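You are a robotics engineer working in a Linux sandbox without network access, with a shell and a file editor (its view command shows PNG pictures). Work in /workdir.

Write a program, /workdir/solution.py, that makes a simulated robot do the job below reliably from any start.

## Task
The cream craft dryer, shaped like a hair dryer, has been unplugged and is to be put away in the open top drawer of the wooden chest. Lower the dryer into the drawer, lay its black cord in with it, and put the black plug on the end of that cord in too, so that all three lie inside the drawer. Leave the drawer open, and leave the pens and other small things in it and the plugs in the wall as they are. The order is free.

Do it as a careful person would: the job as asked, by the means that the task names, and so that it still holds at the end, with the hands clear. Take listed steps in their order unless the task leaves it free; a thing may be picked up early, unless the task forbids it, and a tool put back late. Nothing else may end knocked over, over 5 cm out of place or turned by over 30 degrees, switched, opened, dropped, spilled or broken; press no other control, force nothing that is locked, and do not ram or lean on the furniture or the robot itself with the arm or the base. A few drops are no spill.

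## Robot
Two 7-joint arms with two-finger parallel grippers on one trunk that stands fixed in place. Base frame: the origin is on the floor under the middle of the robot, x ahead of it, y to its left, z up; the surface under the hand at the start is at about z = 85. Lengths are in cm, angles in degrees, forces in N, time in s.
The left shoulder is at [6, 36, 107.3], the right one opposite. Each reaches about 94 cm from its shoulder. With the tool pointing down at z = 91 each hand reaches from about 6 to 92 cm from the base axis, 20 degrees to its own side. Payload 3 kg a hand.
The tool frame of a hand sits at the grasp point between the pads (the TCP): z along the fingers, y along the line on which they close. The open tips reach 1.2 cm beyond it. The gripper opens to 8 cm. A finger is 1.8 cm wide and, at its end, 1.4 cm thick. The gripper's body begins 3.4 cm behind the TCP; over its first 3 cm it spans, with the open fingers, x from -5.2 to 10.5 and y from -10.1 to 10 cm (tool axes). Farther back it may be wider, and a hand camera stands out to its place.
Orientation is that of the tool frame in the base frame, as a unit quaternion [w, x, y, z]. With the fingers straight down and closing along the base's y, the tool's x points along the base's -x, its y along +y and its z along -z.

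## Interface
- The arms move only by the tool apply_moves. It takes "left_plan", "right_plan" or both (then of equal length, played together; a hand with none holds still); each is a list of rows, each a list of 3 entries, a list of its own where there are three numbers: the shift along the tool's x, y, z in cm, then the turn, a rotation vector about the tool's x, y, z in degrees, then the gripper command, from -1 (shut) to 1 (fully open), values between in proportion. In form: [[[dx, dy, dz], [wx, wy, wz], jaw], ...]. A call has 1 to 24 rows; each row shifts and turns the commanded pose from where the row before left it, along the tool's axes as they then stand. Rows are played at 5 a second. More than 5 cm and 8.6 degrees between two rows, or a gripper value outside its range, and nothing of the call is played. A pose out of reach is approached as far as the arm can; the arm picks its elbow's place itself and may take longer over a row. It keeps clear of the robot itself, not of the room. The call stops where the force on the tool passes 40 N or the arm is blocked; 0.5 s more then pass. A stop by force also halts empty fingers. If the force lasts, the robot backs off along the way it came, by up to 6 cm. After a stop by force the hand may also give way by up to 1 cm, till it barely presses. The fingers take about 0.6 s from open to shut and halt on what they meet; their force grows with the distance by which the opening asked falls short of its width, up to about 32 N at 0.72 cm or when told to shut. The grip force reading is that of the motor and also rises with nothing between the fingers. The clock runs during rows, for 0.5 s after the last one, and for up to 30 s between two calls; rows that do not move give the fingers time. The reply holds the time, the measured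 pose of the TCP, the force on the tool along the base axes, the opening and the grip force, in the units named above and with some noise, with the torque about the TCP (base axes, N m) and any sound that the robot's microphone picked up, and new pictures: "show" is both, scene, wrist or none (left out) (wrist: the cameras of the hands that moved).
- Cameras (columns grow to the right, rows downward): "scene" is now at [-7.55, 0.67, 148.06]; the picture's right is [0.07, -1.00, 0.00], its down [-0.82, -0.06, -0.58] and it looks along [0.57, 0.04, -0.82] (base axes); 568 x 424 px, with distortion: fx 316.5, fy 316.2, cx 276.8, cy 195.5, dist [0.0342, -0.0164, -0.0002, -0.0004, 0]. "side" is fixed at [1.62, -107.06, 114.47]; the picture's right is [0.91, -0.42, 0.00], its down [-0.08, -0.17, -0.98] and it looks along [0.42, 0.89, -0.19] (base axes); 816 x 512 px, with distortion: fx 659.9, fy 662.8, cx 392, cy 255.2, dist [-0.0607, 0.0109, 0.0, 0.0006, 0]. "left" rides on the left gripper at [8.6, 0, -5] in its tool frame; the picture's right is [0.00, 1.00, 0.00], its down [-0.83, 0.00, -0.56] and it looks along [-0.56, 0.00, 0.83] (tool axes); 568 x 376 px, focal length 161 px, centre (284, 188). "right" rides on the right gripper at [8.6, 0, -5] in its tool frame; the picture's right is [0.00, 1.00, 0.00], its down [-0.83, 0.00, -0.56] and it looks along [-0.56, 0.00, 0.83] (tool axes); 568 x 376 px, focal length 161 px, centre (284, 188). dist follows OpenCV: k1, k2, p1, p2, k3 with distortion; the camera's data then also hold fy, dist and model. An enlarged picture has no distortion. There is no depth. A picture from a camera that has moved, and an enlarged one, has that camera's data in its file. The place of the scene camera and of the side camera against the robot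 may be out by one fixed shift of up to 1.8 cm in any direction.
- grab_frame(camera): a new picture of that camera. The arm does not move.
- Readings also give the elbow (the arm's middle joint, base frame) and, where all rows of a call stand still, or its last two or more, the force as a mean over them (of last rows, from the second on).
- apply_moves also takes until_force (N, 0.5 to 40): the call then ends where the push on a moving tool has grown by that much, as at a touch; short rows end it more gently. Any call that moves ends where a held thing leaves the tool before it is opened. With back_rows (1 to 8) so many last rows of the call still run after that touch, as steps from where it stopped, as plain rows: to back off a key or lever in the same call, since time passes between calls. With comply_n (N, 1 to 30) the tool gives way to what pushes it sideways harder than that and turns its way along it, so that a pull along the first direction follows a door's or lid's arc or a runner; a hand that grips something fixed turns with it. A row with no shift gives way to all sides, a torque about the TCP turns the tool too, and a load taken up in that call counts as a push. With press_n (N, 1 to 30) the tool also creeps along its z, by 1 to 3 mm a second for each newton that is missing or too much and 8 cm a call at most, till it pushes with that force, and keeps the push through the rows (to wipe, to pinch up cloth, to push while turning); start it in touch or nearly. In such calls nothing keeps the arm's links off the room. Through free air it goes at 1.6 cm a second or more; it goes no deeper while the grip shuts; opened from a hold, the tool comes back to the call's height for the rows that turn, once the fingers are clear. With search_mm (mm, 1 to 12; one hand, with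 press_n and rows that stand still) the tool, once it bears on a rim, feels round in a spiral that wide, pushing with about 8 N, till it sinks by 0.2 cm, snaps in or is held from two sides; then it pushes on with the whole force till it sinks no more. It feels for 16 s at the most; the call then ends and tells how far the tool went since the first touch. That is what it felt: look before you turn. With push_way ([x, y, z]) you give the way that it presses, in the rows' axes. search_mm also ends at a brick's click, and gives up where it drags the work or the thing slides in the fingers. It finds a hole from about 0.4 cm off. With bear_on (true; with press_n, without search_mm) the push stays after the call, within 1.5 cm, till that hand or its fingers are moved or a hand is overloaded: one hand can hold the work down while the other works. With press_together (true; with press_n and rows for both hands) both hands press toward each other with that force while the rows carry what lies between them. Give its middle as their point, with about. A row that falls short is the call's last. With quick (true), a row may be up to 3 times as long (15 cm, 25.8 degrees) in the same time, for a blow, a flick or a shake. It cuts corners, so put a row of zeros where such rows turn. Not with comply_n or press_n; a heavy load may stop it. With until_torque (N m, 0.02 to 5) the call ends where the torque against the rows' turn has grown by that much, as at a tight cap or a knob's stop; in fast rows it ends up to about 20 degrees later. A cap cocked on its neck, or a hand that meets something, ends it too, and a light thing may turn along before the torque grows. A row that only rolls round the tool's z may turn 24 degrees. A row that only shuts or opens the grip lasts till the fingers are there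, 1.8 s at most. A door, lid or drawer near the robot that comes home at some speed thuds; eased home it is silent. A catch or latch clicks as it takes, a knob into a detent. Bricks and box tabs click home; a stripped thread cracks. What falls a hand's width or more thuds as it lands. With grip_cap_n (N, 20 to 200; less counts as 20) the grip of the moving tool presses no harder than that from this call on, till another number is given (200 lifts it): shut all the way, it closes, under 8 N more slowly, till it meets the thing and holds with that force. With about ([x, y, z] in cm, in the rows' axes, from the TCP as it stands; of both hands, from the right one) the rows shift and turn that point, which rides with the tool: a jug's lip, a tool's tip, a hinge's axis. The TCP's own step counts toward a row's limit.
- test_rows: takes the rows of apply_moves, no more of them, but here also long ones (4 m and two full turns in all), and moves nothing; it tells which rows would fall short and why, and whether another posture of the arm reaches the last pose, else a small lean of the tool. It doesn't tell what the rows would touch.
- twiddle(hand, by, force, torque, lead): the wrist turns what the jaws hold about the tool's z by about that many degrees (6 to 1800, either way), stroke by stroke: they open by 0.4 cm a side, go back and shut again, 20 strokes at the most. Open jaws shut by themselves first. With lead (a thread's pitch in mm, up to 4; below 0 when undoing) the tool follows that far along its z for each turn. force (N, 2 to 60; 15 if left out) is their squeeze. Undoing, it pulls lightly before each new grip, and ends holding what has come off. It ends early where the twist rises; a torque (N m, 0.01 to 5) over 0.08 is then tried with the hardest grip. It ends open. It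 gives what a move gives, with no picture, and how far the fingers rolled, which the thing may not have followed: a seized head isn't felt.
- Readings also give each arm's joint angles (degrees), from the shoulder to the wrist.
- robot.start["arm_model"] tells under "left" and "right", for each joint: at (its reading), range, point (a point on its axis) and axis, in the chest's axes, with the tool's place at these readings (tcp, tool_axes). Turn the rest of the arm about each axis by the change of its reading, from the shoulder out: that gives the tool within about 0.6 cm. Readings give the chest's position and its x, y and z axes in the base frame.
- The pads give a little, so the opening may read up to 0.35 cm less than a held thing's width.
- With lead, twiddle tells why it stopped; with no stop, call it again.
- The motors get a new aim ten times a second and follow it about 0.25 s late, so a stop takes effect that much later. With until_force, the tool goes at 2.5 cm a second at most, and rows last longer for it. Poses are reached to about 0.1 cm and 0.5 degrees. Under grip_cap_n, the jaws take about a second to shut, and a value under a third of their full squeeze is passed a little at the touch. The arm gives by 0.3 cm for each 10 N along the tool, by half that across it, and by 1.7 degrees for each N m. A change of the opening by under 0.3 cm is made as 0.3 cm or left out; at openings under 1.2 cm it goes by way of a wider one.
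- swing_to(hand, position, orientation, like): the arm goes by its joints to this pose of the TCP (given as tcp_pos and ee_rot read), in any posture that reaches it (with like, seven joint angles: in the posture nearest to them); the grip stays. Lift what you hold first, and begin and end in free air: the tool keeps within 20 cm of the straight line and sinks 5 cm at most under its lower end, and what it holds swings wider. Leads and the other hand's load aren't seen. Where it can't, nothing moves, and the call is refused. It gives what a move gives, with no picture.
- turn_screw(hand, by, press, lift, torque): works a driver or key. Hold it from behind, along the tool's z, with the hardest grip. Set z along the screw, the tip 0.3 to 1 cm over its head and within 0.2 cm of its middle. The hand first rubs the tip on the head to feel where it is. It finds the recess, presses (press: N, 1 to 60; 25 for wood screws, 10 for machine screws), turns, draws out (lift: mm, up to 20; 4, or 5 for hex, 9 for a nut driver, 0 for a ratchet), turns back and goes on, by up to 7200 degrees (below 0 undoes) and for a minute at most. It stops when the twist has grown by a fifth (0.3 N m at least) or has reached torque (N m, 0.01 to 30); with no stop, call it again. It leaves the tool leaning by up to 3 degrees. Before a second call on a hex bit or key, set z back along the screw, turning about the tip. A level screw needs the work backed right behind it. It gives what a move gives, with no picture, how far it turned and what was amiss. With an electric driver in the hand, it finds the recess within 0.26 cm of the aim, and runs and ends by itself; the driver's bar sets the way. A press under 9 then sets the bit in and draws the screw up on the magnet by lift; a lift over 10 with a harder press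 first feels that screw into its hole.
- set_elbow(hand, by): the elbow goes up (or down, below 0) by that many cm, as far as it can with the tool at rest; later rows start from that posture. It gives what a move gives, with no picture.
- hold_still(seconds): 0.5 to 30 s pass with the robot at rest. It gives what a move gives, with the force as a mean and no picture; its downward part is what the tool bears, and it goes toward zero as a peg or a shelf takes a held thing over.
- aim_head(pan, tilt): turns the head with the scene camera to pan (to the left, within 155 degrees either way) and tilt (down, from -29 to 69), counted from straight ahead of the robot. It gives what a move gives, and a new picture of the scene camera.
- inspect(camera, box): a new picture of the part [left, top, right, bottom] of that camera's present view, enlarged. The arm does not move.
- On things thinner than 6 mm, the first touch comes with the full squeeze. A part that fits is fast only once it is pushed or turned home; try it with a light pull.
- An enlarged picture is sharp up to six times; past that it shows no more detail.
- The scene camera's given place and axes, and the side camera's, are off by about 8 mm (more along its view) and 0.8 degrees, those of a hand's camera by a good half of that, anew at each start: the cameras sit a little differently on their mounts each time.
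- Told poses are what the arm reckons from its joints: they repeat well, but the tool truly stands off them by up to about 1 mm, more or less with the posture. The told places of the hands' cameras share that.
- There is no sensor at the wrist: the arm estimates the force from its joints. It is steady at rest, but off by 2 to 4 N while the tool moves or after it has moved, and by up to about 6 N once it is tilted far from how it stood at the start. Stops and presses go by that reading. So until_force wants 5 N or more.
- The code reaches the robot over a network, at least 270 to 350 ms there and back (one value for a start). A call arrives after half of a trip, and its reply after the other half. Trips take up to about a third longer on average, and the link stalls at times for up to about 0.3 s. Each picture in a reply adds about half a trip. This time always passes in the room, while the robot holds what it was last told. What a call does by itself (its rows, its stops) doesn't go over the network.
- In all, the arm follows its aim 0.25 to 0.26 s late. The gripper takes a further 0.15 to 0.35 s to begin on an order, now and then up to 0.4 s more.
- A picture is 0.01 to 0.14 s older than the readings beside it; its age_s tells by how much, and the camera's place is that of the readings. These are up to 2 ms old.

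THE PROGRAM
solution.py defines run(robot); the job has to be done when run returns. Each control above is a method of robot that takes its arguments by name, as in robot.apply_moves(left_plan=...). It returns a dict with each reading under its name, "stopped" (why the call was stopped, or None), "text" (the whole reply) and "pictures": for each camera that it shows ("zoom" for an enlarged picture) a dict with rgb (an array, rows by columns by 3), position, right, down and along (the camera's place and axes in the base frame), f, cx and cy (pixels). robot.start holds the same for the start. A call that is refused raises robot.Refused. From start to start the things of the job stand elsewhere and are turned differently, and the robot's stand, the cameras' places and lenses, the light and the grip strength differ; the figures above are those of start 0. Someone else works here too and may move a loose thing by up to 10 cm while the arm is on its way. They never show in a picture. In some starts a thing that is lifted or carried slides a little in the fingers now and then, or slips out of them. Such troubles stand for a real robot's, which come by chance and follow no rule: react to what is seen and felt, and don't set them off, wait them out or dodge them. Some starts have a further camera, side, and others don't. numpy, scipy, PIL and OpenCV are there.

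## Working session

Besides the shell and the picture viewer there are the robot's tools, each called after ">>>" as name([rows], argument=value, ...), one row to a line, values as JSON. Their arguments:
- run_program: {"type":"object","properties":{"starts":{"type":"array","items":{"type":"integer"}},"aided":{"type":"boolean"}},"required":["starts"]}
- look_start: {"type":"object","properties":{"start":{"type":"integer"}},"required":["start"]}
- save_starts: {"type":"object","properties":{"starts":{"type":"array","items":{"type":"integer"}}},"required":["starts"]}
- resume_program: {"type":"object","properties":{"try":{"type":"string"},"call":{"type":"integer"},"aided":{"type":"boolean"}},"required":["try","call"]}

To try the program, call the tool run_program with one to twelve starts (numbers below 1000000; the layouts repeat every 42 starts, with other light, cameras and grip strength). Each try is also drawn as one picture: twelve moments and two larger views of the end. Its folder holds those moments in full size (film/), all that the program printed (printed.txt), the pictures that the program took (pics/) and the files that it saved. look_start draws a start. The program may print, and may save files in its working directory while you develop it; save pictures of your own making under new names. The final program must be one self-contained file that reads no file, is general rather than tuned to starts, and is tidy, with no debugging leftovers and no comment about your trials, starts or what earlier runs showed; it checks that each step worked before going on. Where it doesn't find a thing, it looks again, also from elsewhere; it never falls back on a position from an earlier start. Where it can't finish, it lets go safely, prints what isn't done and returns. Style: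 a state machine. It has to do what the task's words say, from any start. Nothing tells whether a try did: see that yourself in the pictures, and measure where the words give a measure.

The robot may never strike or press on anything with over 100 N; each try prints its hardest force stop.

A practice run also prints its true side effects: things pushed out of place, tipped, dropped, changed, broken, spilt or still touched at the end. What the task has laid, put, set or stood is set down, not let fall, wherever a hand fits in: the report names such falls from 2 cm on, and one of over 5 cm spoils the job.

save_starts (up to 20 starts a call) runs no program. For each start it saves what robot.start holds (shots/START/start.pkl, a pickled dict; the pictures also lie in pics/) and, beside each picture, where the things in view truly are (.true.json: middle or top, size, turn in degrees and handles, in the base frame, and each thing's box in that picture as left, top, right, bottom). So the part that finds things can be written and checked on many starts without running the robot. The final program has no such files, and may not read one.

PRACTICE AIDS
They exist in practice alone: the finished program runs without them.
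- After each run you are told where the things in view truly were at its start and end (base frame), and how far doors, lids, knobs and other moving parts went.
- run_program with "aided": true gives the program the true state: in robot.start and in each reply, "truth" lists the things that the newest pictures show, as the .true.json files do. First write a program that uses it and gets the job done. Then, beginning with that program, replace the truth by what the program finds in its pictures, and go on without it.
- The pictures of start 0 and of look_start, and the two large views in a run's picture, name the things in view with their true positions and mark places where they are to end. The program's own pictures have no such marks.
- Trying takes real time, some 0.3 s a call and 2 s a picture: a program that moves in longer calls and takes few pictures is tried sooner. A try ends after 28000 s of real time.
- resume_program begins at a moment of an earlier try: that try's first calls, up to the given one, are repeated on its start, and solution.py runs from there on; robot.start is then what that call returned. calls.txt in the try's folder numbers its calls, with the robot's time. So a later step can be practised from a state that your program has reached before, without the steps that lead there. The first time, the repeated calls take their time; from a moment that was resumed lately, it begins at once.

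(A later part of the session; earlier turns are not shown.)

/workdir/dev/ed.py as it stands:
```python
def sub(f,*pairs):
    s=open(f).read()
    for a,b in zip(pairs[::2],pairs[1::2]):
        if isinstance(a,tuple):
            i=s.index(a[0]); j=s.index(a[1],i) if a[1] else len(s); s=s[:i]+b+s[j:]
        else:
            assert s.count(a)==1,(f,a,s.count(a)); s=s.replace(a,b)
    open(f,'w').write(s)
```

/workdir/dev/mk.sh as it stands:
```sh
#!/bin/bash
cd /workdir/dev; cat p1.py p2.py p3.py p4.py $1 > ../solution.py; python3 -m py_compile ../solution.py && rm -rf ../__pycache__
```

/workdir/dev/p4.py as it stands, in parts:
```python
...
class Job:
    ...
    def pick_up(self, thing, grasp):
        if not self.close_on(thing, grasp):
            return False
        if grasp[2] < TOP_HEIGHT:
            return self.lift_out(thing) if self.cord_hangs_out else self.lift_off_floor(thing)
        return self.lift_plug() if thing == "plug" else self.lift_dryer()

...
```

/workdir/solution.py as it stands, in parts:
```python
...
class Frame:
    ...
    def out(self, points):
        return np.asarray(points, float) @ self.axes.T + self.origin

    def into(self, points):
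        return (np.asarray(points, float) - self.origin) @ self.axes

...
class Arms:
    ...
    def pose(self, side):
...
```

```bash
cd /workdir/dev; cat p3.py
```

```text
# ---------------------------------------------------------------- the arms' reach and room

# A pose is [x, y, z, yaw, forward lean, leftward lean]; with all angles 0 the fingers point
# straight down and close along y. A lean moves the fingertips that way from under the wrist.
OUTWARD = {"left": 1, "right": -1}
YAW_RANGE = {"left": (-200, 60), "right": (-90, 200)}
UPPER_ARM, FOREARM, LONGEST_REACH = 32.7, 39.3, 70.5
HAND_SPHERES = np.array([(0, y, z, 3.2) for y in (-7, -3.5, 0, 3.5, 7) for z in (-6.6, -8.4)]
                        + [(x, y, -4.4, 1.0) for x in (-1.8, 1.8) for y in (-9, -6, 6, 9)]
                        + [(8.6, 0, -5, 2.0), (6, 0, -8, 2.0), (-3, 0, -8, 2.5), (0, -5, -13, 3.5)]
                        + [(0, 0, z, 4.5) for z in (-13, -17, -21, -25)])


def pose_at(position, yaw=0.0, forward=0.0, leftward=0.0):
    return np.array([*position, yaw, forward, leftward], float)


def tool_at(pose):
    return Frame(pose[:3], turn(pose[5], -pose[4]) @ turn(z=pose[3]) @ np.diag([-1.0, 1, -1]))


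def shifted(pose, shift):
    return pose_at(pose[:3] + shift, *pose[3:])


def backed(pose, distance):
    return shifted(pose, -distance * tool_at(pose).axes[:, 2])


def steps(path, shift, swing):
    """Poses along a path, at most so many cm and degrees apart. A waypoint may hold several hands' poses."""
    for start, end in zip(path, path[1:]):
        far, wide = (np.linalg.norm(part, axis=-1).max() for part in np.split(end - start, 2, axis=-1))
        yield from np.linspace(start, end, int(max(far / shift, wide / swing)) + 2)[1:]


def arm_spheres(side, pose):
    """Spheres (x, y, z, radius) round the hand and forearm, and the wrist's distance from the shoulder."""
    tool, shoulder = tool_at(pose), np.array([6, 36 * OUTWARD[side], 107.3])
    fingers, ahead = tool.axes[:, 2], unit(tool.origin - shoulder)
    outward = unit(ahead - (ahead @ fingers) * fingers)
    for _ in range(4):
        across = ahead - (ahead @ fingers) * fingers
        offset = unit(across + max(0.3 - across @ outward, 0) * outward)
        wrist = tool.origin - 20.7 * fingers - 8.8 * offset
        reach, line = np.linalg.norm(wrist - shoulder), unit(wrist - shoulder)
        rise = unit(UP - line[2] * line)
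        along = min((UPPER_ARM ** 2 - FOREARM ** 2 + reach ** 2) / (2 * reach), UPPER_ARM)
        elbow = shoulder + along * line + np.sqrt(UPPER_ARM ** 2 - along ** 2) * rise
        forearm = unit(wrist - elbow)
        ahead = forearm - 0.215 * unit(rise - (rise @ forearm) * forearm)
    inward = np.cross(fingers, offset) * OUTWARD[side]
    links = [(*wrist, 5.3), (*(wrist + 4.4 * offset), 5.0), (*(wrist + 8 * inward), 4.5)]
    links += [(*(wrist - back * forearm), 6.0) for back in (7, 14, 21, 28)]
    hand = np.column_stack([tool.out(HAND_SPHERES[:, :3]), HAND_SPHERES[:, 3]])
    return np.vstack([hand, links]), reach


class Block:
    """An obstacle: a box in some frame, widened all round its z axis by a radius."""

    def __init__(self, frame, xs, ys, zs, radius=0.0):
        limits = np.array([xs, ys, zs], float)
        self.frame, self.radius = frame, radius
        self.middle, self.half = limits.mean(axis=1), np.ptp(limits, axis=1) / 2

    def distance(self, points):
        gap = np.maximum(np.abs(self.frame.into(points) - self.middle) - self.half, 0)
        return np.hypot(np.maximum(np.hypot(gap[:, 0], gap[:, 1]) - self.radius, 0), gap[:, 2])


def chest_blocks(chest, opening):
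    width = (-TOP_HALF_WIDTH, TOP_HALF_WIDTH)
    return [Block(chest, (0, TOP_DEPTH), width, (-TOP_THICKNESS, 0)),
            Block(chest, (TOP_DEPTH, TOP_DEPTH + 20), width, (0, 60)),
            Block(chest, (-opening - FRONT_THICKNESS, -opening - 0.9), width, (FLOOR, -TOP_THICKNESS)),
            Block(chest, (-opening - FRONT_THICKNESS, -opening), width, (FLOOR, RAIL)),
            Block(chest, (-opening, 0), (DRAWER_HALF_WIDTH, DRAWER_HALF_WIDTH + 2), (FLOOR, RAIL)),
            Block(chest, (-opening, 0), (-DRAWER_HALF_WIDTH - 2, -DRAWER_HALF_WIDTH), (FLOOR, RAIL))]


def lamp_blocks(lamp):
    """The lamp's shade, arm and foot, with room to spare, as it is only seen from afar."""
    parts = [((-22, -22), (31, 38), 8.5), ((-21, -19), (38, 47), 6), ((-18, -6), (32, 44), 3),
             ((-6, 4), (26, 36), 2.5), ((2, 5), (16, 30), 2.5), ((0, 3), (0, 16), 2.5), ((0, 0), (0, 1), 7.5)]
    return [Block(lamp, xs, (0, 0), zs, radius) for xs, zs, radius in parts]


def handle_block(dryer):
    return Block(dryer, (-5.1, -1.7), (-14, -4), (-2.6, 0.2))


def barrel_block(dryer):
    return Block(dryer, (-3.5, 4.1), (0, 0), (-BARREL_RADIUS, BARREL_RADIUS), BARREL_RADIUS)


def crowding(side, path, blocks, wanted=1.5):
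    """0 if the arm reaches all along a path and keeps the wanted room from the blocks, else more."""
    spheres, reaches = zip(*(arm_spheres(side, pose) for pose in [path[0], *steps(path, 4, 20)]))
    spheres = np.vstack(spheres)
    room = np.array([(block.distance(spheres[:, :3]) - spheres[:, 3]).min() for block in blocks])
    return (np.maximum(wanted - room, 0) ** 2).sum() + 5 * max(max(reaches) - LONGEST_REACH, 0)


def grip_yaws(side, closing):
    """The yaws at which a hand closes along a direction."""
    low, high = YAW_RANGE[side]
    return np.arange((heading(closing) - 90 - low) % 180 + low, high, 180)


# ---------------------------------------------------------------- moving and looking

FULL_OPENING = 8.0


class Arms:
    """Moves the hands through poses and keeps the latest readings."""

    def __init__(self, robot):
        self.robot, self.reading = robot, robot.start
        self.opening = {side: FULL_OPENING for side in OUTWARD}
        self.blocked = False

    def tool(self, side):
        w, x, y, z = self.reading[side + "_ee_rot"]
        return Frame(self.reading[side + "_tcp_pos"], Rotation.from_quat([x, y, z, w]).as_matrix())

    def pose(self, side):
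        tool = self.tool(side)
        fingers = tool.axes[:, 2]
        lean = np.degrees(np.arccos(np.clip(-fingers[2], -1, 1)))
        forward, leftward = lean * fingers[:2] / max(np.hypot(*fingers[:2]), 1e-9)
        low = np.mean(YAW_RANGE[side]) - 180
        yaw = (heading(-turn(leftward, -forward).T @ tool.axes[:, 0]) - low) % 360 + low
        return pose_at(tool.origin, yaw, forward, leftward)

    def body(self, side):
        """Convex parts that enclose a hand and its forearm, with room to spare."""
        ball = rounded_box((1, 1, 1), 1)
        balls = [sphere[:3] + (sphere[3] + 3) * ball for sphere in arm_spheres(side, self.pose(side))[0]]
        hand = [*balls[:len(HAND_SPHERES)], self.tool(side).origin + 4 * ball]
        return [np.vstack(hand), np.vstack([*balls[len(HAND_SPHERES) - 1:], self.reading[side + "_elbow"] + 8 * ball])]

    def miss(self, side, pose):
        return np.linalg.norm(self.tool(side).origin - pose[:3])

    def width(self, side):
        return self.reading[side + "_width"]

    def holds(self, side):
        return self.opening[side] == 0 and self.width(side) > 0.3

    def move(self, step=4.0, guard=None, **paths):
        """Take hands through their poses together, step cm a row; False if they don't get there.

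        With guard, the move ends where the push on a hand has grown by so many newtons.
        """
        ways = np.array([np.vstack([self.pose(side), path]) for side, path in paths.items()]).swapaxes(0, 1)
        poses, plans = list(steps(ways, step, 7.5)), {}
        for index, side in enumerate(paths):
            frames = [self.tool(side)] + [tool_at(pose[index]) for pose in poses]
            plans[side + "_plan"] = [[a.into(b.origin).tolist(),
                                      Rotation.from_matrix(a.axes.T @ b.axes).as_rotvec(degrees=True).tolist(),
                                      2 * self.opening[side] / FULL_OPENING - 1] for a, b in zip(frames, frames[1:])]
        options = {"until_force": guard} if guard else {}
        for first in range(0, len(poses), 24):
            rows = {name: plan[first:first + 24] for name, plan in plans.items()}
            self.reading = self.robot.apply_moves(**rows, **options)
            self.blocked = "blocked" in (self.reading["stopped"] or "")
            if self.reading["stopped"]:
                self.reading = self.robot.hold_still(seconds=0.5)
                return False
        return all(self.miss(side, pose) < 2.5 for side, pose in zip(paths, poses[-1]))

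    def feel(self, side, pose, slack):
        """Go slowly towards a pose until the hand bears on something; a touch over slack short is tried again."""
        for _ in range(3):
            before = self.miss(side, pose)
            self.move(step=0.4, guard=6, **{side: pose})
            if self.blocked or not slack < self.miss(side, pose) < before - 0.25:
                break

    def square_up(self, side):
        """Undo the sideways swing that turning the hand gives the elbow, in stages so that the tool stays put."""
        pose = {"position": self.reading[side + "_tcp_pos"], "orientation": self.reading[side + "_ee_rot"]}
        joints = np.array(self.reading[side + "_joint angles"])
        upright = joints * (1, 1, 0, 1, 0, 1, 1) + (0.9 * joints[2], 0, 0, 0, 0, 0, 0.6 * joints[4])
        with suppress(self.robot.Refused):
            for like in np.linspace(joints, upright, int((abs(joints[2]) + 22) / 28) + 1)[1:]:
                self.reading = self.robot.swing_to(hand=side, like=like.tolist(), **pose)

    def grip(self, **openings):
        self.opening.update(openings)
        rows = {side + "_plan": [[[0, 0, 0], [0, 0, 0], 2 * opening / FULL_OPENING - 1]] * 2
                for side, opening in openings.items()}
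        self.reading = self.robot.apply_moves(**rows)


class Eyes:
    """Takes pictures, with what has been learnt of each camera's true place and tone."""

    def __init__(self, robot, arms):
        self.robot, self.arms = robot, arms
        self.correction = {camera: np.zeros(3) for camera in ("scene", "left", "right")}
        self.tone = {}

    def picture(self, camera):
        return self.robot.grab_frame(camera=camera)["pictures"][camera]

    def view(self, camera, picture=None):
        shift = self.correction[camera]
        hidden = [part for side in OUTWARD if side != camera for part in self.arms.body(side)]
        if camera != "scene":
            tool, opening = self.arms.tool(camera), self.arms.width(camera)
            shift = tool.axes @ shift
            hidden += [tool.out(part) for part in (PALM, finger(1, opening), finger(-1, opening))]
        return View(picture or self.picture(camera), shift, hidden, self.tone.get(camera))

    def close_up(self, camera, view, point, radius):
        """An enlarged view of what lies within radius of a point in the camera's present view."""
        half = max(radius * view.focal / view.depth(point), 20)
        corners = np.clip(view.project(point) + [[-half], [half]], 0, view.shape[::-1])
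        zoom = self.robot.inspect(camera=camera, box=[int(c) for c in corners.flat])["pictures"]["zoom"]
        rgb = cv2.resize(zoom["rgb"], None, fx=0.5, fy=0.5, interpolation=cv2.INTER_AREA)
        halved = {name: zoom[name] / 2 for name in ("f", "fy", "cx", "cy") if name in zoom}
        return self.view(camera, dict(zoom, rgb=rgb, **halved))

    def calibrate_hand(self, side):
        pictures = [self.robot.start["pictures"][side], self.picture(side)]
        self.correction[side] = pad_correction(pictures, self.arms.tool(side))
```

```bash
cd /workdir/dev; sed -n 1,290p p4.py
```

```text
# ---------------------------------------------------------------- the job

HAND = {"plug": "left", "dryer": "right"}
SHAPE = {"plug": PLUG, "dryer": DRYER}
HEIGHTS_ON_TOP, HEIGHTS_ON_FLOOR = {"plug": 2.8, "dryer": 6.0}, {"plug": 1.8, "dryer": 3.7}
FIRM_WIDTHS = {"plug": (2.0, 4.3), "dryer": (6.6, 7.6)}
PARKED = {"left": pose_at((28, 55, 104)), "right": pose_at((28, -55, 104))}
HEAD_AIMS = ((8, 45), (-12, 45), (28, 45))
FAR, NEAR = 10.0, 4.5
MOST_VISITS, MOST_DRAWER_TRIES = 10, 3


class State(Enum):
    SURVEY = auto()
    FIND = auto()
    TAKE_PLUG = auto()
    TAKE_DRYER = auto()
    CARRY = auto()
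    LOWER = auto()
    SET_DOWN = auto()
    CHECK = auto()
    GIVE_UP = auto()
    END = auto()


class Job:
    """The state machine. Each state is the method of the same name and returns the next state."""

    def __init__(self, robot):
        self.robot, self.arms = robot, Arms(robot)
        self.eyes = Eyes(robot, self.arms)
        self.visits, self.drawer_tries = Counter(), Counter()
        self.outside = {"dryer", "cord", "plug"}
        self.chest = self.opening = self.floor = self.lamp = None
        self.lying = {"plug": None, "dryer": None}
        self.blocks, self.routes = [], {}
        self.span, self.inset = 50.0, 4.9
        self.dryer_in_hand, self.cord_hangs_out = None, False
        self.laid, self.left_over_drawer = set(), set()

    def run(self):
        state = State.SURVEY
        while state is not State.END:
            self.visits[state] += 1
            if self.visits[state] > MOST_VISITS:
                state = State.GIVE_UP
            try:
                state = getattr(self, state.name.lower())()
            except self.robot.Refused as refusal:
                print("A move was refused:", refusal)
                state = State.END if state is State.GIVE_UP else State.GIVE_UP
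        if self.outside:
            print("Not done. Not seen inside the drawer:", ", ".join(sorted(self.outside)))
        else:
            print("Done: the dryer, its cord and its plug lie inside the drawer.")

    # ---- what is where

    def place(self, x, y, z, yaw=0.0, forward=0.0, leftward=0.0):
        """A pose whose position is given in the chest's frame."""
        return pose_at(self.chest.out((x, y, z)), yaw, forward, leftward)

    def held(self):
        return [thing for thing, side in HAND.items() if self.arms.holds(side)]

    def firmly_held(self, thing):
        low, high = FIRM_WIDTHS[thing]
        return thing in self.held() and low < self.arms.width(HAND[thing]) < high

    def ground(self, position):
        """Height of what is under a point: the chest's top or the drawer's floor."""
        x, _, z = self.chest.into(position)
        return TOP_HEIGHT + (0 if x > 0 and z > 0 else FLOOR)

    def highest(self):
        """Height of the highest holding hand in the chest's frame."""
        return max(self.arms.pose(HAND[thing])[2] for thing in self.held()) - TOP_HEIGHT

    def wanted(self):
        """The things to fetch: first those not seen in the drawer, last those that fell into it."""
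        loose = [thing for thing in HAND if thing not in self.held()]
        fallen = [thing for thing in loose if thing not in self.laid and not self.held()]
        return [thing for thing in loose if thing in self.outside] or fallen

    def next_state(self):
        for thing in self.wanted():
            return State["TAKE_" + thing.upper()] if self.lying[thing] else State.FIND
        return State.CARRY if self.held() else State.CHECK

    def note(self, thing, frame):
        """Keep where a thing was seen and whether that is inside the drawer."""
        self.lying[thing] = frame
        self.outside.add(thing)
        if frame:
            x, y, z = self.chest.into(frame.out(np.vstack(SHAPE[thing]))).T
            if x.min() > -self.opening - 1.5 and abs(y).max() < DRAWER_HALF_WIDTH + 1.5 and z.max() < RAIL:
                self.outside.discard(thing)
        return frame

    # ---- looking

    def grounds(self, thing):
        """Points where a thing's middle may be, over the top and over the drawer's floor, the likelier first."""
        height = HEIGHTS_ON_TOP[thing]
        top = grid((-4, TOP_DEPTH - 2.2 * height), (-TOP_HALF_WIDTH, TOP_HALF_WIDTH), height, 0.5)
        floor = grid((-self.opening, DRAWER_LENGTH - self.opening), (-DRAWER_HALF_WIDTH, DRAWER_HALF_WIDTH),
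                     FLOOR + HEIGHTS_ON_FLOOR[thing], 0.5)
        order = (floor, top) if HAND[thing] in self.left_over_drawer else (top, floor)
        return [self.chest.out(points) for points in order]

    def lookout(self, side, x=-9.0, y=20.0):
        """A pose high over the drawer from which a hand's camera sees the drawer and the top."""
        return self.place(x, y * OUTWARD[side], 23, 0, -18 - 0.8 * x)

    def overview(self):
        """Views from four places over the drawer, as (side, view)."""
        views = []
        for x, left_y, right_y in ((-18, 26, 14), (-6, 14, 26)):
            self.arms.move(left=self.lookout("left", x, left_y), right=self.lookout("right", x, right_y))
            views += [(side, self.eyes.view(side)) for side in OUTWARD]
        return views

    def vantages(self, side):
        """Views of the chest from one place after another, as (camera, view)."""
        for camera, pose in ((side, self.lookout(side)), ("scene", PARKED[side]),
                             (side, self.place(-10, 4 * OUTWARD[side], 23, 0, 5)),
                             (side, self.place(-10, 28 * OUTWARD[side], 23, 0, 5))):
            self.arms.move(**{side: pose})
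            yield camera, self.eyes.view(camera)
            self.make_way_for(side)

    def sight_dryer(self, camera, view, expected=None):
        """Look for the dryer, anywhere or only round an expected frame."""
        for points in self.grounds("dryer"):
            for spot in dryer_spots(view, points):
                if expected is None or np.linalg.norm(spot - expected.origin) < 14:
                    dryer = fit_dryer(view, spot, camera != "scene", expected)
                    if dryer:
                        return self.note("dryer", dryer)
        return self.note("dryer", None)

    def sight_plug(self, camera, view, expected=None, close_ups=None):
        """Look for the plug, anywhere or only at an expected place.

        close_ups holds earlier ones to fit it to as well, and is left with those that agree.
        """
        close_ups = [] if close_ups is None else close_ups
        known = ((self.lying["dryer"], DRYER), (self.lamp, LAMP))
        others = [frame.out(part) for frame, parts in known if frame for part in parts]
        view.hide(others)
        for points in self.grounds("plug"):
            for spot in plug_spots(view, points):
                if expected is None or np.linalg.norm(spot - expected) < 5:
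                    newest = self.eyes.close_up(camera, view, spot, 5.5).hide(others)
                    for earlier in ([close_ups[-2:]] if close_ups else []) + [[]]:
                        plug = fit_plug([*earlier, newest], spot)
                        if plug:
                            close_ups[:] = [*earlier, newest]
                            return self.note("plug", plug)
        return self.note("plug", None)

    # ---- planning

    def gateway(self, side, pose):
        """A pose in front of the chest from which the way to a pose over its top is free."""
        y = np.clip(self.chest.into(pose[:3])[1], -25, 20)
        options = [self.place(-10, y - shift, z, *pose[3:]) for shift in (0, 4, 8, 12, 16) for z in (17, 13)]
        return min(options, key=lambda option: crowding(side, [option, pose], self.blocks, 3.0))

    def way_in(self, side, pose):
        """Waypoints from high in front of the chest, down past its edge, to a pose in the drawer."""
        x, y, z = self.chest.into(pose[:3])
        options = []
        for gate, depth in product(range(-17, -9), (-7, -11, -15)):
            way = [self.place(gate, y, height, *pose[3:]) for height in (9, max(depth, z))] + [pose]
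            options.append((crowding(side, way, self.blocks, 2.0) + 0.02 * (abs(gate - x) - depth), way))
        return min(options, key=lambda option: option[0])[1]

    def within_reach(self, thing, grasp):
        """Whether a thing is to be taken with a grasp; one in the drawer stays if no hand fits in there."""
        side = HAND[thing]
        if thing in self.outside:
            return True
        way = self.way_in(side, backed(grasp, FAR)) + [grasp]
        if self.drawer_tries[thing] < MOST_DRAWER_TRIES and crowding(side, way, self.blocks, 1.2) < 0.2:
            return True
        self.laid.add(thing)
        return False

    def plan_plug_grasp(self):
        """Across the plug's level pair of faces, beside the pins, leaning as little as reach and room allow."""
        plug, dryer = self.lying["plug"], self.lying["dryer"]
        on_top, on_side = plug.origin[2] > TOP_HEIGHT, abs(plug.axes[2, 0]) > 0.7
        middle, opening = (plug.out((0, -1.45, 0)), FULL_OPENING) if on_side else (plug.origin, 6.2)
        blocks = self.blocks + ([barrel_block(dryer), handle_block(dryer)] if dryer else [])
        ground, skews = (TOP_HEIGHT, (0,)) if on_top else (TOP_HEIGHT + FLOOR, (0, -20, 20))
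        options = []
        for square, skew, forward, leftward in product(grip_yaws("left", plug.axes[:, 2 if on_side else 0]), skews,
                                                       range(-20, 46, 5), range(-15, 26, 5)):
            yaw = square + skew
            grasp = pose_at(middle - 0.7 * UP, yaw, forward, leftward)
            slant = abs(tool_at(grasp).axes[2, 1])
            grasp[2] = max(grasp[2], ground + 1.8 + slant * opening / 2)
            cost = crowding("left", [backed(grasp, FAR), grasp, shifted(grasp, 3 * UP)], blocks, 2.0)
            cost += 6 * slant + 0.02 * np.hypot(forward, leftward) + 0.03 * abs(skew)
            cost += 0.004 * abs(yaw) + 0.002 * abs(yaw - self.arms.pose("left")[3])
            options.append((cost, grasp))
        return min(options, key=lambda option: option[0])[1], opening

    def plan_dryer_grasp(self):
        """Across the barrel beside the handle, leaning along the barrel as it will in the drawer."""
        dryer = self.lying["dryer"]
        blocks = self.blocks + [handle_block(dryer)]
        along = unit(dryer.axes[:2, 0]) * np.linalg.det(dryer.axes)
        options = []
        for yaw, forward, leftward in product(grip_yaws("right", (-along[1], along[0])),
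                                              range(-6, 44, 4), range(-16, 17, 4)):
            grasp = pose_at(dryer.out((0.2, 0, 0)) + 0.6 * UP, yaw, forward, leftward)
            cost = crowding("right", [backed(grasp, FAR), grasp, shifted(grasp, 3 * UP)], blocks)
            cost += 3 * abs(tool_at(grasp).axes[2, 1]) + 0.04 * np.linalg.norm(grasp[4:] - 10 * turn(z=yaw)[:2, 0])
            cost += 0.01 * abs(yaw - heading(along))
            options.append((cost, grasp))
        return min(options, key=lambda option: option[0])[1]

    def room_for(self, thing, yaw):
        """For each point of the floor, the room left round a thing laid there by a hand at some yaw."""
        if thing == "plug":
            return self.floor[1] - 4.5
        axes, footprint = self.chest.axes.T @ turn(z=yaw) @ self.dryer_in_hand, np.zeros((65, 65), np.uint8)
        for part in DRYER:
            cv2.fillConvexPoly(footprint, cv2.convexHull(np.int32(np.rint(32 + 2 * part @ axes[1::-1].T))), 1)
        return cv2.erode(self.floor[1], footprint)

    def plan_route(self, thing, wished, choices):
        """Waypoints that bring a thing over the edge, down to a free spot near a wished one and a little beyond.

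        choices are the hand's angles to choose from, best first.
        """
        side, points = HAND[thing], self.floor[0][::2, ::2].reshape(-1, 3)
        misfit = np.maximum(1.5 - self.room_for(thing, choices[0][0])[::2, ::2].ravel(), 0) ** 2
        misfit += 0.06 * np.linalg.norm(points[:, :2] - wished, axis=1) + 0.1 * np.maximum(points[:, 1] - wished[1], 0)
        misfit[points[:, 0] > -self.inset] = np.inf
        options = []
        for index, (rank, angles) in product(np.argsort(misfit)[:120], enumerate(choices)):
            rest = self.place(*points[index, :2], FLOOR + HEIGHTS_ON_FLOOR[thing] + 0.5, *angles)
            options.append((misfit[index] + 0.1 * rank + 2 * crowding(side, [rest], self.blocks, 1.3), rest))
        rest = min(options, key=lambda option: option[0])[1]
        way = self.way_in(side, backed(rest, 4))
        x, _, z = self.chest.into(self.arms.pose(side)[:3])
        edge = self.place(0, self.chest.into(rest[:3])[1], 9.5, *rest[3:]) if x > -5 and z > 0 else way[0]
        return [edge, *way, backed(rest, -1.2)]

    def plan_carry(self, thing):
        """The dryer to the right, clear of the wall by the cord's bend; the plug so far left as to draw the cord out."""
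        pose, dryer_y = self.arms.pose(HAND[thing]), 22 - DRAWER_HALF_WIDTH
        if thing == "plug":
            choices = [(np.clip(pose[3], -15, 15), forward, 0) for forward in (4, 0)]
            return self.plan_route(thing, (-5, min(dryer_y + self.span, DRAWER_HALF_WIDTH - 12)), choices)
        yaw = (heading(self.chest.axes[:, 0]) - heading(self.dryer_in_hand[:, 0]) + 90) % 180 - 90
        forward, leftward, _ = turn(z=yaw - pose[3]) @ (*pose[4:], 0)
        choices = [(yaw, np.clip(forward, 6, 16) - less, np.clip(leftward, -8, 8)) for less in (0, 4, 8)]
        return self.plan_route(thing, (-6, dryer_y), choices)

    # ---- moves

    def make_way_for(self, side):
        """Park the other hand, unless it holds something."""
        other, = set(OUTWARD) - {side}
        if not self.arms.holds(other) and self.arms.miss(other, PARKED[other]) > 5:
            self.arms.move(**{other: PARKED[other]})

    def approach(self, side, grasp):
        """Go to FAR from a grasp; wide turns are made in front of the chest."""
        now, hover = self.arms.pose(side), backed(grasp, FAR)
        near = np.linalg.norm(now[:3] - grasp[:3]) < 20 and abs(now[3] - grasp[3]) < 45
        if near and (grasp[2] > TOP_HEIGHT or np.linalg.norm(now[:3] - hover[:3]) < 7):
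            return self.arms.move(step=2.5, **{side: [shifted(now, UP * max(hover[2] - now[2], 0)), hover]})
        self.withdraw(side)
        self.make_way_for(side)
        if grasp[2] > TOP_HEIGHT:
            return self.arms.move(**{side: [self.gateway(side, hover), hover]})
        way = self.way_in(side, hover)
        self.arms.move(**{side: shifted(way[0], 8 * UP)})
        self.arms.square_up(side)
        return self.arms.move(step=2.0, guard=10, **{side: way})

    def withdraw(self, side):
        """Bring an empty hand up out of the drawer, or back from over the top."""
```

```bash
cd /workdir/dev; sed -n 291,544p p4.py; cat dbg.py
```

```text
        pose = self.arms.pose(side)
        x, y, z = self.chest.into(pose[:3])
        if z < 0 and x < 0:
            way = self.way_in(side, backed(pose, 4))
            self.arms.move(step=2.5, **{side: [*way[::-1], shifted(way[0], 6 * UP)]})
        elif x > -5:
            raised = shifted(pose, UP * np.clip(13 - z, 0, 9))
            self.arms.move(step=3.0, **{side: [raised, self.gateway(side, raised)]})

    def close_on(self, thing, grasp):
        """Go down to a grasp and shut the fingers, unless they meet something well short of it."""
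        side = HAND[thing]
        self.arms.feel(side, grasp, 0.6)
        self.note(thing, None)
        self.laid.discard(thing)
        if self.arms.miss(side, grasp) < 1.3:
            self.arms.grip(**{side: 0})
        return self.firmly_held(thing)

    def let_go(self, side):
        """Open a hand a little, lift its fingers off the ground, open it fully and draw it clear."""
        if self.ground(self.arms.pose(side)[:3]) < TOP_HEIGHT:
            self.left_over_drawer.add(side)
        if self.arms.holds(side):
            self.arms.grip(**{side: min(self.arms.width(side) + 1.6, FULL_OPENING)})
        if self.arms.opening[side] < FULL_OPENING:
            self.arms.move(step=1.0, **{side: backed(self.arms.pose(side), 1.2)})
            self.arms.grip(**{side: FULL_OPENING})
        self.withdraw(side)

    def put_down(self, side):
        """Lower whatever a hand holds on to what is under it, away from the top's edge, and let go."""
        if self.arms.holds(side):
            pose = self.arms.pose(side)
            x, y, z = self.chest.into(pose[:3])
            if z > 5 and -9 < x < 8:
                pose = self.place(8, y, z, *pose[3:])
                self.arms.move(guard=10, **{side: pose})
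            self.arms.feel(side, shifted(pose, (self.ground(pose[:3]) + 1.4 - pose[2]) * UP), np.inf)
        self.let_go(side)

    def back_off(self, thing):
        """Leave a thing that was not taken, to be looked for afresh."""
        if self.arms.pose(HAND[thing])[2] < TOP_HEIGHT:
            self.drawer_tries[thing] += 2 if self.arms.blocked else 1
        self.put_down(HAND[thing])
        self.note(thing, None)
        return self.next_state()

    def lift_plug(self):
        """Bring it low over the top to an open place; False if the hold is not fit for carrying."""
        grasp = self.arms.pose("left")
        inward = (self.chest.out((10, 13, 0)) - grasp[:3]) * (1, 1, 0)
        first = np.clip(inward, -4, 4)
        path = [shifted(grasp, 0.3 * first + UP), shifted(grasp, first + 3 * UP), shifted(grasp, inward + 3 * UP)]
        awkward = abs(tool_at(grasp).axes[2, 1]) > 0.2 or grasp[3] < -125
        if awkward and np.linalg.norm(inward) > 8:
            self.arms.move(step=1.5, left=path)
            return False
        self.routes["plug"] = route = self.plan_carry("plug")
        if self.arms.move(step=1.5, left=[*path[:2], self.place(10, 13, 6, *route[0][3:])]):
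            self.arms.square_up("left")
        return self.firmly_held("plug")

    def lift_dryer(self):
        """Lift it and turn it the way that it is to lie, still low over the top."""
        grasp = self.arms.pose("right")
        self.routes["dryer"] = route = self.plan_carry("dryer")
        height = max(self.chest.into(grasp[:3])[2] + 3.5, 9.5)
        stand = self.place(13, self.chest.into(route[0][:3])[1], height, *route[0][3:])
        self.arms.move(step=1.2, right=[shifted(grasp, (-1, 0, 3)), shifted(grasp, (-3, 0, 3.5)), stand])
        return self.firmly_held("dryer")

    def lift_off_floor(self, thing):
        """Raise a fallen thing just enough to move it to a free spot in the middle of the drawer."""
        side = HAND[thing]
        raised = backed(self.arms.pose(side), 4)
        self.inset = self.opening / 2 - 4
        self.routes[thing] = self.plan_route(thing, self.chest.into(raised[:3])[:2], [raised[3:]])
        return self.arms.move(step=2.0, guard=15, **{side: raised}) and self.firmly_held(thing)

    def lift_out(self, thing):
        """Raise a thing from the drawer's floor up past the edge, and its end of the cord with it."""
        side = HAND[thing]
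        self.routes[thing] = route = self.plan_carry(thing)
        way = self.way_in(side, backed(self.arms.pose(side), 4))
        if not self.arms.move(step=2.0, guard=15, **{side: [*way[::-1], route[0]]}):
            return False
        self.arms.square_up(side)
        return self.firmly_held(thing)

    def pick_up(self, thing, grasp):
        if not self.close_on(thing, grasp):
            return False
        if grasp[2] < TOP_HEIGHT:
            return self.lift_out(thing) if self.cord_hangs_out else self.lift_off_floor(thing)
        return self.lift_plug() if thing == "plug" else self.lift_dryer()

    def follow(self, first, last, step):
        """Take the holding hands along a part of their routes; False after a hindrance or a loss."""
        things = self.held()
        paths = {HAND[thing]: self.routes[thing][first:last] for thing in things}
        arrived = self.arms.move(step=step, guard=10, **paths)
        lost = [thing for thing in things if thing not in self.held()]
        for thing in lost:
            self.let_go(HAND[thing])
        if not arrived and not lost:
            self.make_room()
        return arrived and not lost

    def make_room(self):
        """Plan again: further from the edge after a blocked arm, else with a slacker cord."""
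        if self.arms.blocked:
            self.inset = min(self.inset + 3, self.opening / 2)
        else:
            self.span = min(self.span, self.arms.pose("left")[1] - self.arms.pose("right")[1]) - 3
        for thing in self.held():
            self.routes[thing] = self.plan_carry(thing)

    # ---- states

    def survey(self):
        """Find the chest from afar, then measure it and the free floor of its drawer from above."""
        self.arms.move(**PARKED)
        pan, tilt = HEAD_AIMS[(self.visits[State.SURVEY] - 1) % len(HEAD_AIMS)]
        picture = self.robot.aim_head(pan=pan, tilt=tilt)["pictures"]["scene"]
        self.chest = rough = find_chest(self.eyes.view("scene", picture))
        if rough is None:
            return State.SURVEY
        self.arms.move(**{side: self.lookout(side) for side in OUTWARD})
        for side in OUTWARD:
            self.eyes.calibrate_hand(side)
        views = self.overview()
        self.arms.move(**PARKED)
        self.chest, self.opening = refine_chest([view for _, view in views], rough)
        if np.linalg.norm(self.chest.origin - rough.origin) > 6:
            return State.SURVEY
        self.eyes.correction["scene"] += self.chest.origin - rough.origin
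        scene = self.eyes.view("scene", picture)
        grey = self.chest.out(grid((-15, -2), (-30, 30), FLOOR, 1.0))
        for camera, view in views + [("scene", scene)]:
            self.eyes.tone[camera] = view.balance(grey)
        self.floor = floor_room([view for _, view in views], self.chest, self.opening)
        self.lamp = find_lamp(scene, self.chest)
        self.blocks = chest_blocks(self.chest, self.opening) + (lamp_blocks(self.lamp) if self.lamp else [])
        self.sight_dryer("scene", scene)
        self.sight_plug("scene", scene)
        return self.next_state()

    def find(self):
        """Look for the next thing to pick up from one place after another."""
        thing = self.wanted()[0]
        sight = self.sight_plug if thing == "plug" else self.sight_dryer
        any(sight(camera, view) for camera, view in self.vantages(HAND[thing]))
        return self.next_state()

    def take_plug(self):
        """Close in on the plug until two near looks agree with the grasp, then lift it."""
        close_ups = []

        def look():
            """How far the plug is from where it was last seen, or None if it is gone."""
            before = self.lying["plug"].origin
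            plug = self.sight_plug("left", self.eyes.view("left"), before, close_ups)
            return plug.origin - before if plug else None

        for _ in range(4):
            grasp, self.arms.opening["left"] = self.plan_plug_grasp()
            if not self.within_reach("plug", grasp):
                break
            shift = look() if self.approach("left", grasp) else None
            if shift is None:
                break
            if np.linalg.norm(shift) > 3.5:
                continue
            grasp = shifted(grasp, shift)
            if not self.arms.move(step=2.0, guard=8, left=backed(grasp, NEAR)) or look() is None:
                break
            final, self.arms.opening["left"] = self.plan_plug_grasp()
            if len(close_ups) < 2 or np.linalg.norm((final - grasp) / (2, 2, 2, 30, 20, 20)) > 1:
                continue
            self.arms.move(step=2.0, guard=8, left=backed(final, NEAR))
            if self.pick_up("plug", final):
                return self.next_state()
            break
        return self.back_off("plug")

    def take_dryer(self):
        """Close in on the dryer until two near looks agree with the grasp, then lift it."""
        def look():
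            return self.sight_dryer("right", self.eyes.view("right"), self.lying["dryer"])

        for _ in range(4):
            grasp = self.plan_dryer_grasp()
            far = self.within_reach("dryer", grasp) and self.approach("right", grasp) and look()
            if not far:
                break
            final = self.plan_dryer_grasp()
            if np.linalg.norm((final - grasp) / (3.5, 3.5, 3.5, 20, 15, 15)) > 1:
                continue
            near = self.arms.move(step=2.0, guard=8, right=backed(final, 6)) and look()
            if not near:
                break
            if np.linalg.norm(near.out(GRILLE) - far.out(GRILLE), axis=1).max() > 1.2:
                continue
            self.dryer_in_hand = turn(z=-final[3]) @ near.axes
            if self.pick_up("dryer", final):
                return self.next_state()
            break
        return self.back_off("dryer")

    def carry(self):
        """Bring what is held out over the drawer, drawing the cord off the top between the hands."""
        return State.LOWER if self.highest() < RAIL or self.follow(0, 2, 2.5) else self.next_state()

    def lower(self):
        """Go down past the chest's edge to just above the floor."""
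        if self.follow(3 if self.highest() < RAIL else 2, 4, 2.0):
            return State.SET_DOWN
        return State.LOWER if self.held() else self.next_state()

    def set_down(self):
        """Lower each thing until it bears on the floor, and only then let go."""
        things = self.held()
        for thing in reversed(things):
            self.arms.feel(HAND[thing], self.routes[thing][-1], 2.0)
            if self.arms.blocked:
                self.make_room()
                return State.LOWER
        for thing in things:
            self.let_go(HAND[thing])
        self.laid.update(things)
        return self.next_state()

    def check(self):
        """Both ends have been seen in the drawer; if the cord hangs out of it, lay one of them again."""
        self.cord_hangs_out = cord_over_border([view for _, view in self.overview()], self.chest, self.opening)
        if self.cord_hangs_out:
            self.laid.discard("plug" if self.visits[State.CHECK] % 2 else "dryer")
            return self.next_state() if self.visits[State.CHECK] < 4 else State.GIVE_UP
        self.outside.discard("cord")
        self.arms.move(**PARKED)
        return State.END

    def give_up(self):
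        """Put down what is held on whatever is under it, and draw the hands clear."""
        for thing in self.held():
            self.put_down(HAND[thing])
        self.arms.move(**PARKED)
        return State.END


def run(robot):
    Job(robot).run()


# ======== development wrapper (not part of the final program)
import pickle, traceback, time
LOG=open('log.txt','w')
def say(*a): print(*a,file=LOG); LOG.flush()
HOME={'pencil0':(39.4,-7.8,-99),'pencil1':(40.5,31.2,-121),'eraser0':(51.9,-17.1,-91),'eraser1':(60.8,42,-61),'marker pen':(50.4,4.4,-88),'art brush':(61.3,18.5,-89),'highlighter':(61.1,-5.3,-95)}
class Spy:
    def __init__(s,robot): s.r=robot; s.start=robot.start; s.Refused=robot.Refused; s.T={}; s.take(robot.start); s.n=0
    def take(s,o):
        for t in o.get('truth',[]):
            n=t['name']
            if n in('pencil','eraser'): n+=str(int(t['centre'][1]>19))
            s.T[n]=t
    def __getattr__(s,n):
        def f(**k):
            o=getattr(s.r,n)(**k); s.take(o); s.n+=1; s.t=o.get('t',0)
            if o.get('stopped') and not('as was asked' in o['stopped'] and k.get('until_force')==6):
                say('  STOP',s.n,o['t'],o['stopped'][:60],*[(h[0],(np.array(o[h+'_tcp_pos'])-OO()).round(1).tolist(),o[h+'_ft_force'],o[h+'_width']) for h in('left','right') if h+'_plan' in k])
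            return o
        return f
def OO(): return J.chest.origin if J.chest else np.zeros(3)
def rel(p): return '('+' '.join('%.1f'%v for v in p[:3]-OO())+'|'+' '.join('%.0f'%v for v in p[3:])+')'
def wrap(name,after):
    f=getattr(Job,name)
    def g(self,*a,**k):
        r=f(self,*a,**k); after(self,r,*a); return r
    setattr(Job,name,g)
SEQ=[]; VIEWS=[]
for st in State:
    if st is not State.END: wrap(st.name.lower(),lambda j,r,st=st:SEQ.append(f'{st.name[:6]}@{j.robot.n}'))
def closed(j,r,thing,grasp):
    t=j.robot.T.get('craft dryer'+(' plug' if thing=='plug' else '')); e=''
    if t: e=(grasp[:3]-(np.array(t['centre'])+(turn(z=t['yaw'])@[-.1,5.1,.3] if thing=='dryer' else 0))).round(1)
    say(' ',thing,rel(grasp),'off',e,'w',j.arms.width(HAND[thing]),'' if r else 'MISSED')
wrap('close_on',closed)
wrap('overview',lambda j,r:VIEWS.append((r,j.chest,j.opening,dict(j.robot.T))))
def pens(T):
    if not T: return ''
    O=np.array(T['top craft chest drawer inside']['top'])-[49.2,10,63.6]; s=''
    for n,t in T.items():
        if n in HOME:
            c=np.array(t['centre'])-O; d=np.hypot(*(c[:2]-HOME[n][:2])); a=(t['yaw']-HOME[n][2]+90)%180-90
            if d>.4 or abs(a)>2: s+=f' {n} {d:.1f} {a:.0f};'
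    return s
def clear(j,side):
    m=j.robot.start['arm_model'][side]; q=j.arms.reading[side+'_joint angles']; R=np.eye(3); t=np.zeros(3); P=[]; A=[]
    for p,a,at,v in zip(m['point'],m['axis'],m['at'],q):
        p=np.array(p); P.append(R@p+t+[0,0,107.31]); A.append(R@a); r=Rotation.from_rotvec(np.array(a)*np.radians(v-at)).as_matrix(); t=R@(p-r@p)+t; R=R@r
    return 'q56 %.0f %.0f W %s bx %.0f'%(q[4],q[5],j.chest.into(P[5]).round().astype(int).tolist(),j.chest.into(P[5]-8*A[5])[0])
_lg=Job.let_go
def lg(j,side):
    if j.arms.pose(side)[2]<80 and j.arms.opening[side]==0:
        if j.robot.T: j.robot.grab_frame(camera=side)
        say('  rel',side[0],rel(j.arms.pose(side)),'',pens(j.robot.T))
    return _lg(j,side)
Job.let_go=lg
_vi=View.__init__
def vi(s,*a): s.hid=[]; _vi(s,*a); s.args=({k:v for k,v in a[0].items()},a[1] if a[1:] else 0)
_hi=View.hide
def hi(s,p): s.hid+=list(p); return _hi(s,p)
View.hide=hi
View.__init__=vi
def pack(v): return (*v.args,list(v.hid),(v.white,v.cast))
def packf(f): return f and (f.origin,f.axes)
FITS=[]; _fp=fit_plug; _fd=fit_dryer
def fit_plug(views,spot):
    r=_fp(views,spot); FITS.append(('plug',J.robot.n,[pack(v) for v in views],spot,packf(r),J.robot.T.get('craft dryer plug'))); SEQ.append('p' if r else '!p'); return r
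def fit_dryer(view,spot,near,guess=None):
    r=_fd(view,spot,near,guess); FITS.append(('dryer',J.robot.n,[pack(view)],spot,packf(r),J.robot.T.get('craft dryer'),near)); SEQ.append('d' if r else '!d'); return r
def run(robot):
    global J
    J=Job(Spy(robot))
    try: J.run()
    except Exception: say(traceback.format_exc()); raise
    finally:
        T=J.robot.T; s=''
        if T:
            O=np.array(T['top craft chest drawer inside']['top'])-[49.2,10,63.6]
            s='END'+pens(T)+f" cordtop {T['craft dryer cord']['top_z']} plug "+rel(np.array(T['craft dryer plug']['centre']))
        say(' ',' '.join(SEQ),'t=%.0f'%J.robot.t); say(' ',s,'OUTSIDE' if J.outside else 'ok',*J.outside)
        pickle.dump(dict(views=[([(h,pack(w)) for h,w in r],packf(c),o,t) for r,c,o,t in VIEWS],fits=FITS),open('views.pkl','wb'))
```

```bash
cd /workdir/dev; ./mk.sh; cd ..; awk 'length>120{print FILENAME": "FNR": "length": "$0}' solution.py; python3 - <<'E'
import ast,re
src=open('solution.py').read()
t=ast.parse(src)
names=set()
for n in ast.walk(t):
    if isinstance(n,(ast.FunctionDef,ast.ClassDef)): names.add(n.name)
    if isinstance(n,ast.Name) and isinstance(n.ctx,ast.Store): names.add(n.id)
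    if isinstance(n,ast.Attribute) and isinstance(n.ctx,ast.Store): names.add(n.attr)
    if isinstance(n,ast.alias): names.add(n.asname or n.name)
    if isinstance(n,ast.arg): names.add(n.arg)
for n in sorted(names):
    if len(re.findall(r'\b'+re.escape(n)+r'\b',src))<2: print('once:',n)
# unused locals
for f in ast.walk(t):
    if isinstance(f,ast.FunctionDef):
        st={n.id for n in ast.walk(f) if isinstance(n,ast.Name) and isinstance(n.ctx,ast.Store)}|{a.arg for a in f.args.args}
        ld={n.id for n in ast.walk(f) if isinstance(n,ast.Name) and isinstance(n.ctx,ast.Load)}
        u=st-ld-{'_','self'}
        if u: print(f.name,u)
E
```

```text
solution.py: 896: 121:         """The dryer to the right, clear of the wall by the cord's bend; the plug so far left as to draw the cord out."""
once: TAKE_DRYER
once: TAKE_PLUG
once: carry
once: check
once: find
once: give_up
once: set_down
once: survey
once: take_dryer
once: take_plug
withdraw {'y'}
```

```bash
cd /workdir/dev; python3 - <<'E'
from ed import sub
sub('p4.py',
'''"""The dryer to the right, clear of the wall by the cord's bend; the plug so far left as to draw the cord out."""''',
'''"""The dryer to the right, with room for the cord's bend; the plug so far left as to draw the cord out."""''',
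'''        x, y, z = self.chest.into(pose[:3])
        if z < 0 and x < 0:''','''        x, _, z = self.chest.into(pose[:3])
        if z < 0 and x < 0:''',
'''    def pick_up(self, thing, grasp):
''','''    def pick_up(self, thing, grasp):
        """Grip a thing and lift it in the way that suits where it lies; False if it isn't firmly held then."""
''')
E
./mk.sh; cd ..; awk 'length>120{print FILENAME": "FNR": "length}' solution.py; grep -n "open(\|pickle\|truth\|dbg\|say(" solution.py; wc -l solution.py; tail -5 solution.py; cp solution.py dev/clean_v1.py
```

```text
1185 solution.py
        return State.END


def run(robot):
    Job(robot).run()
```

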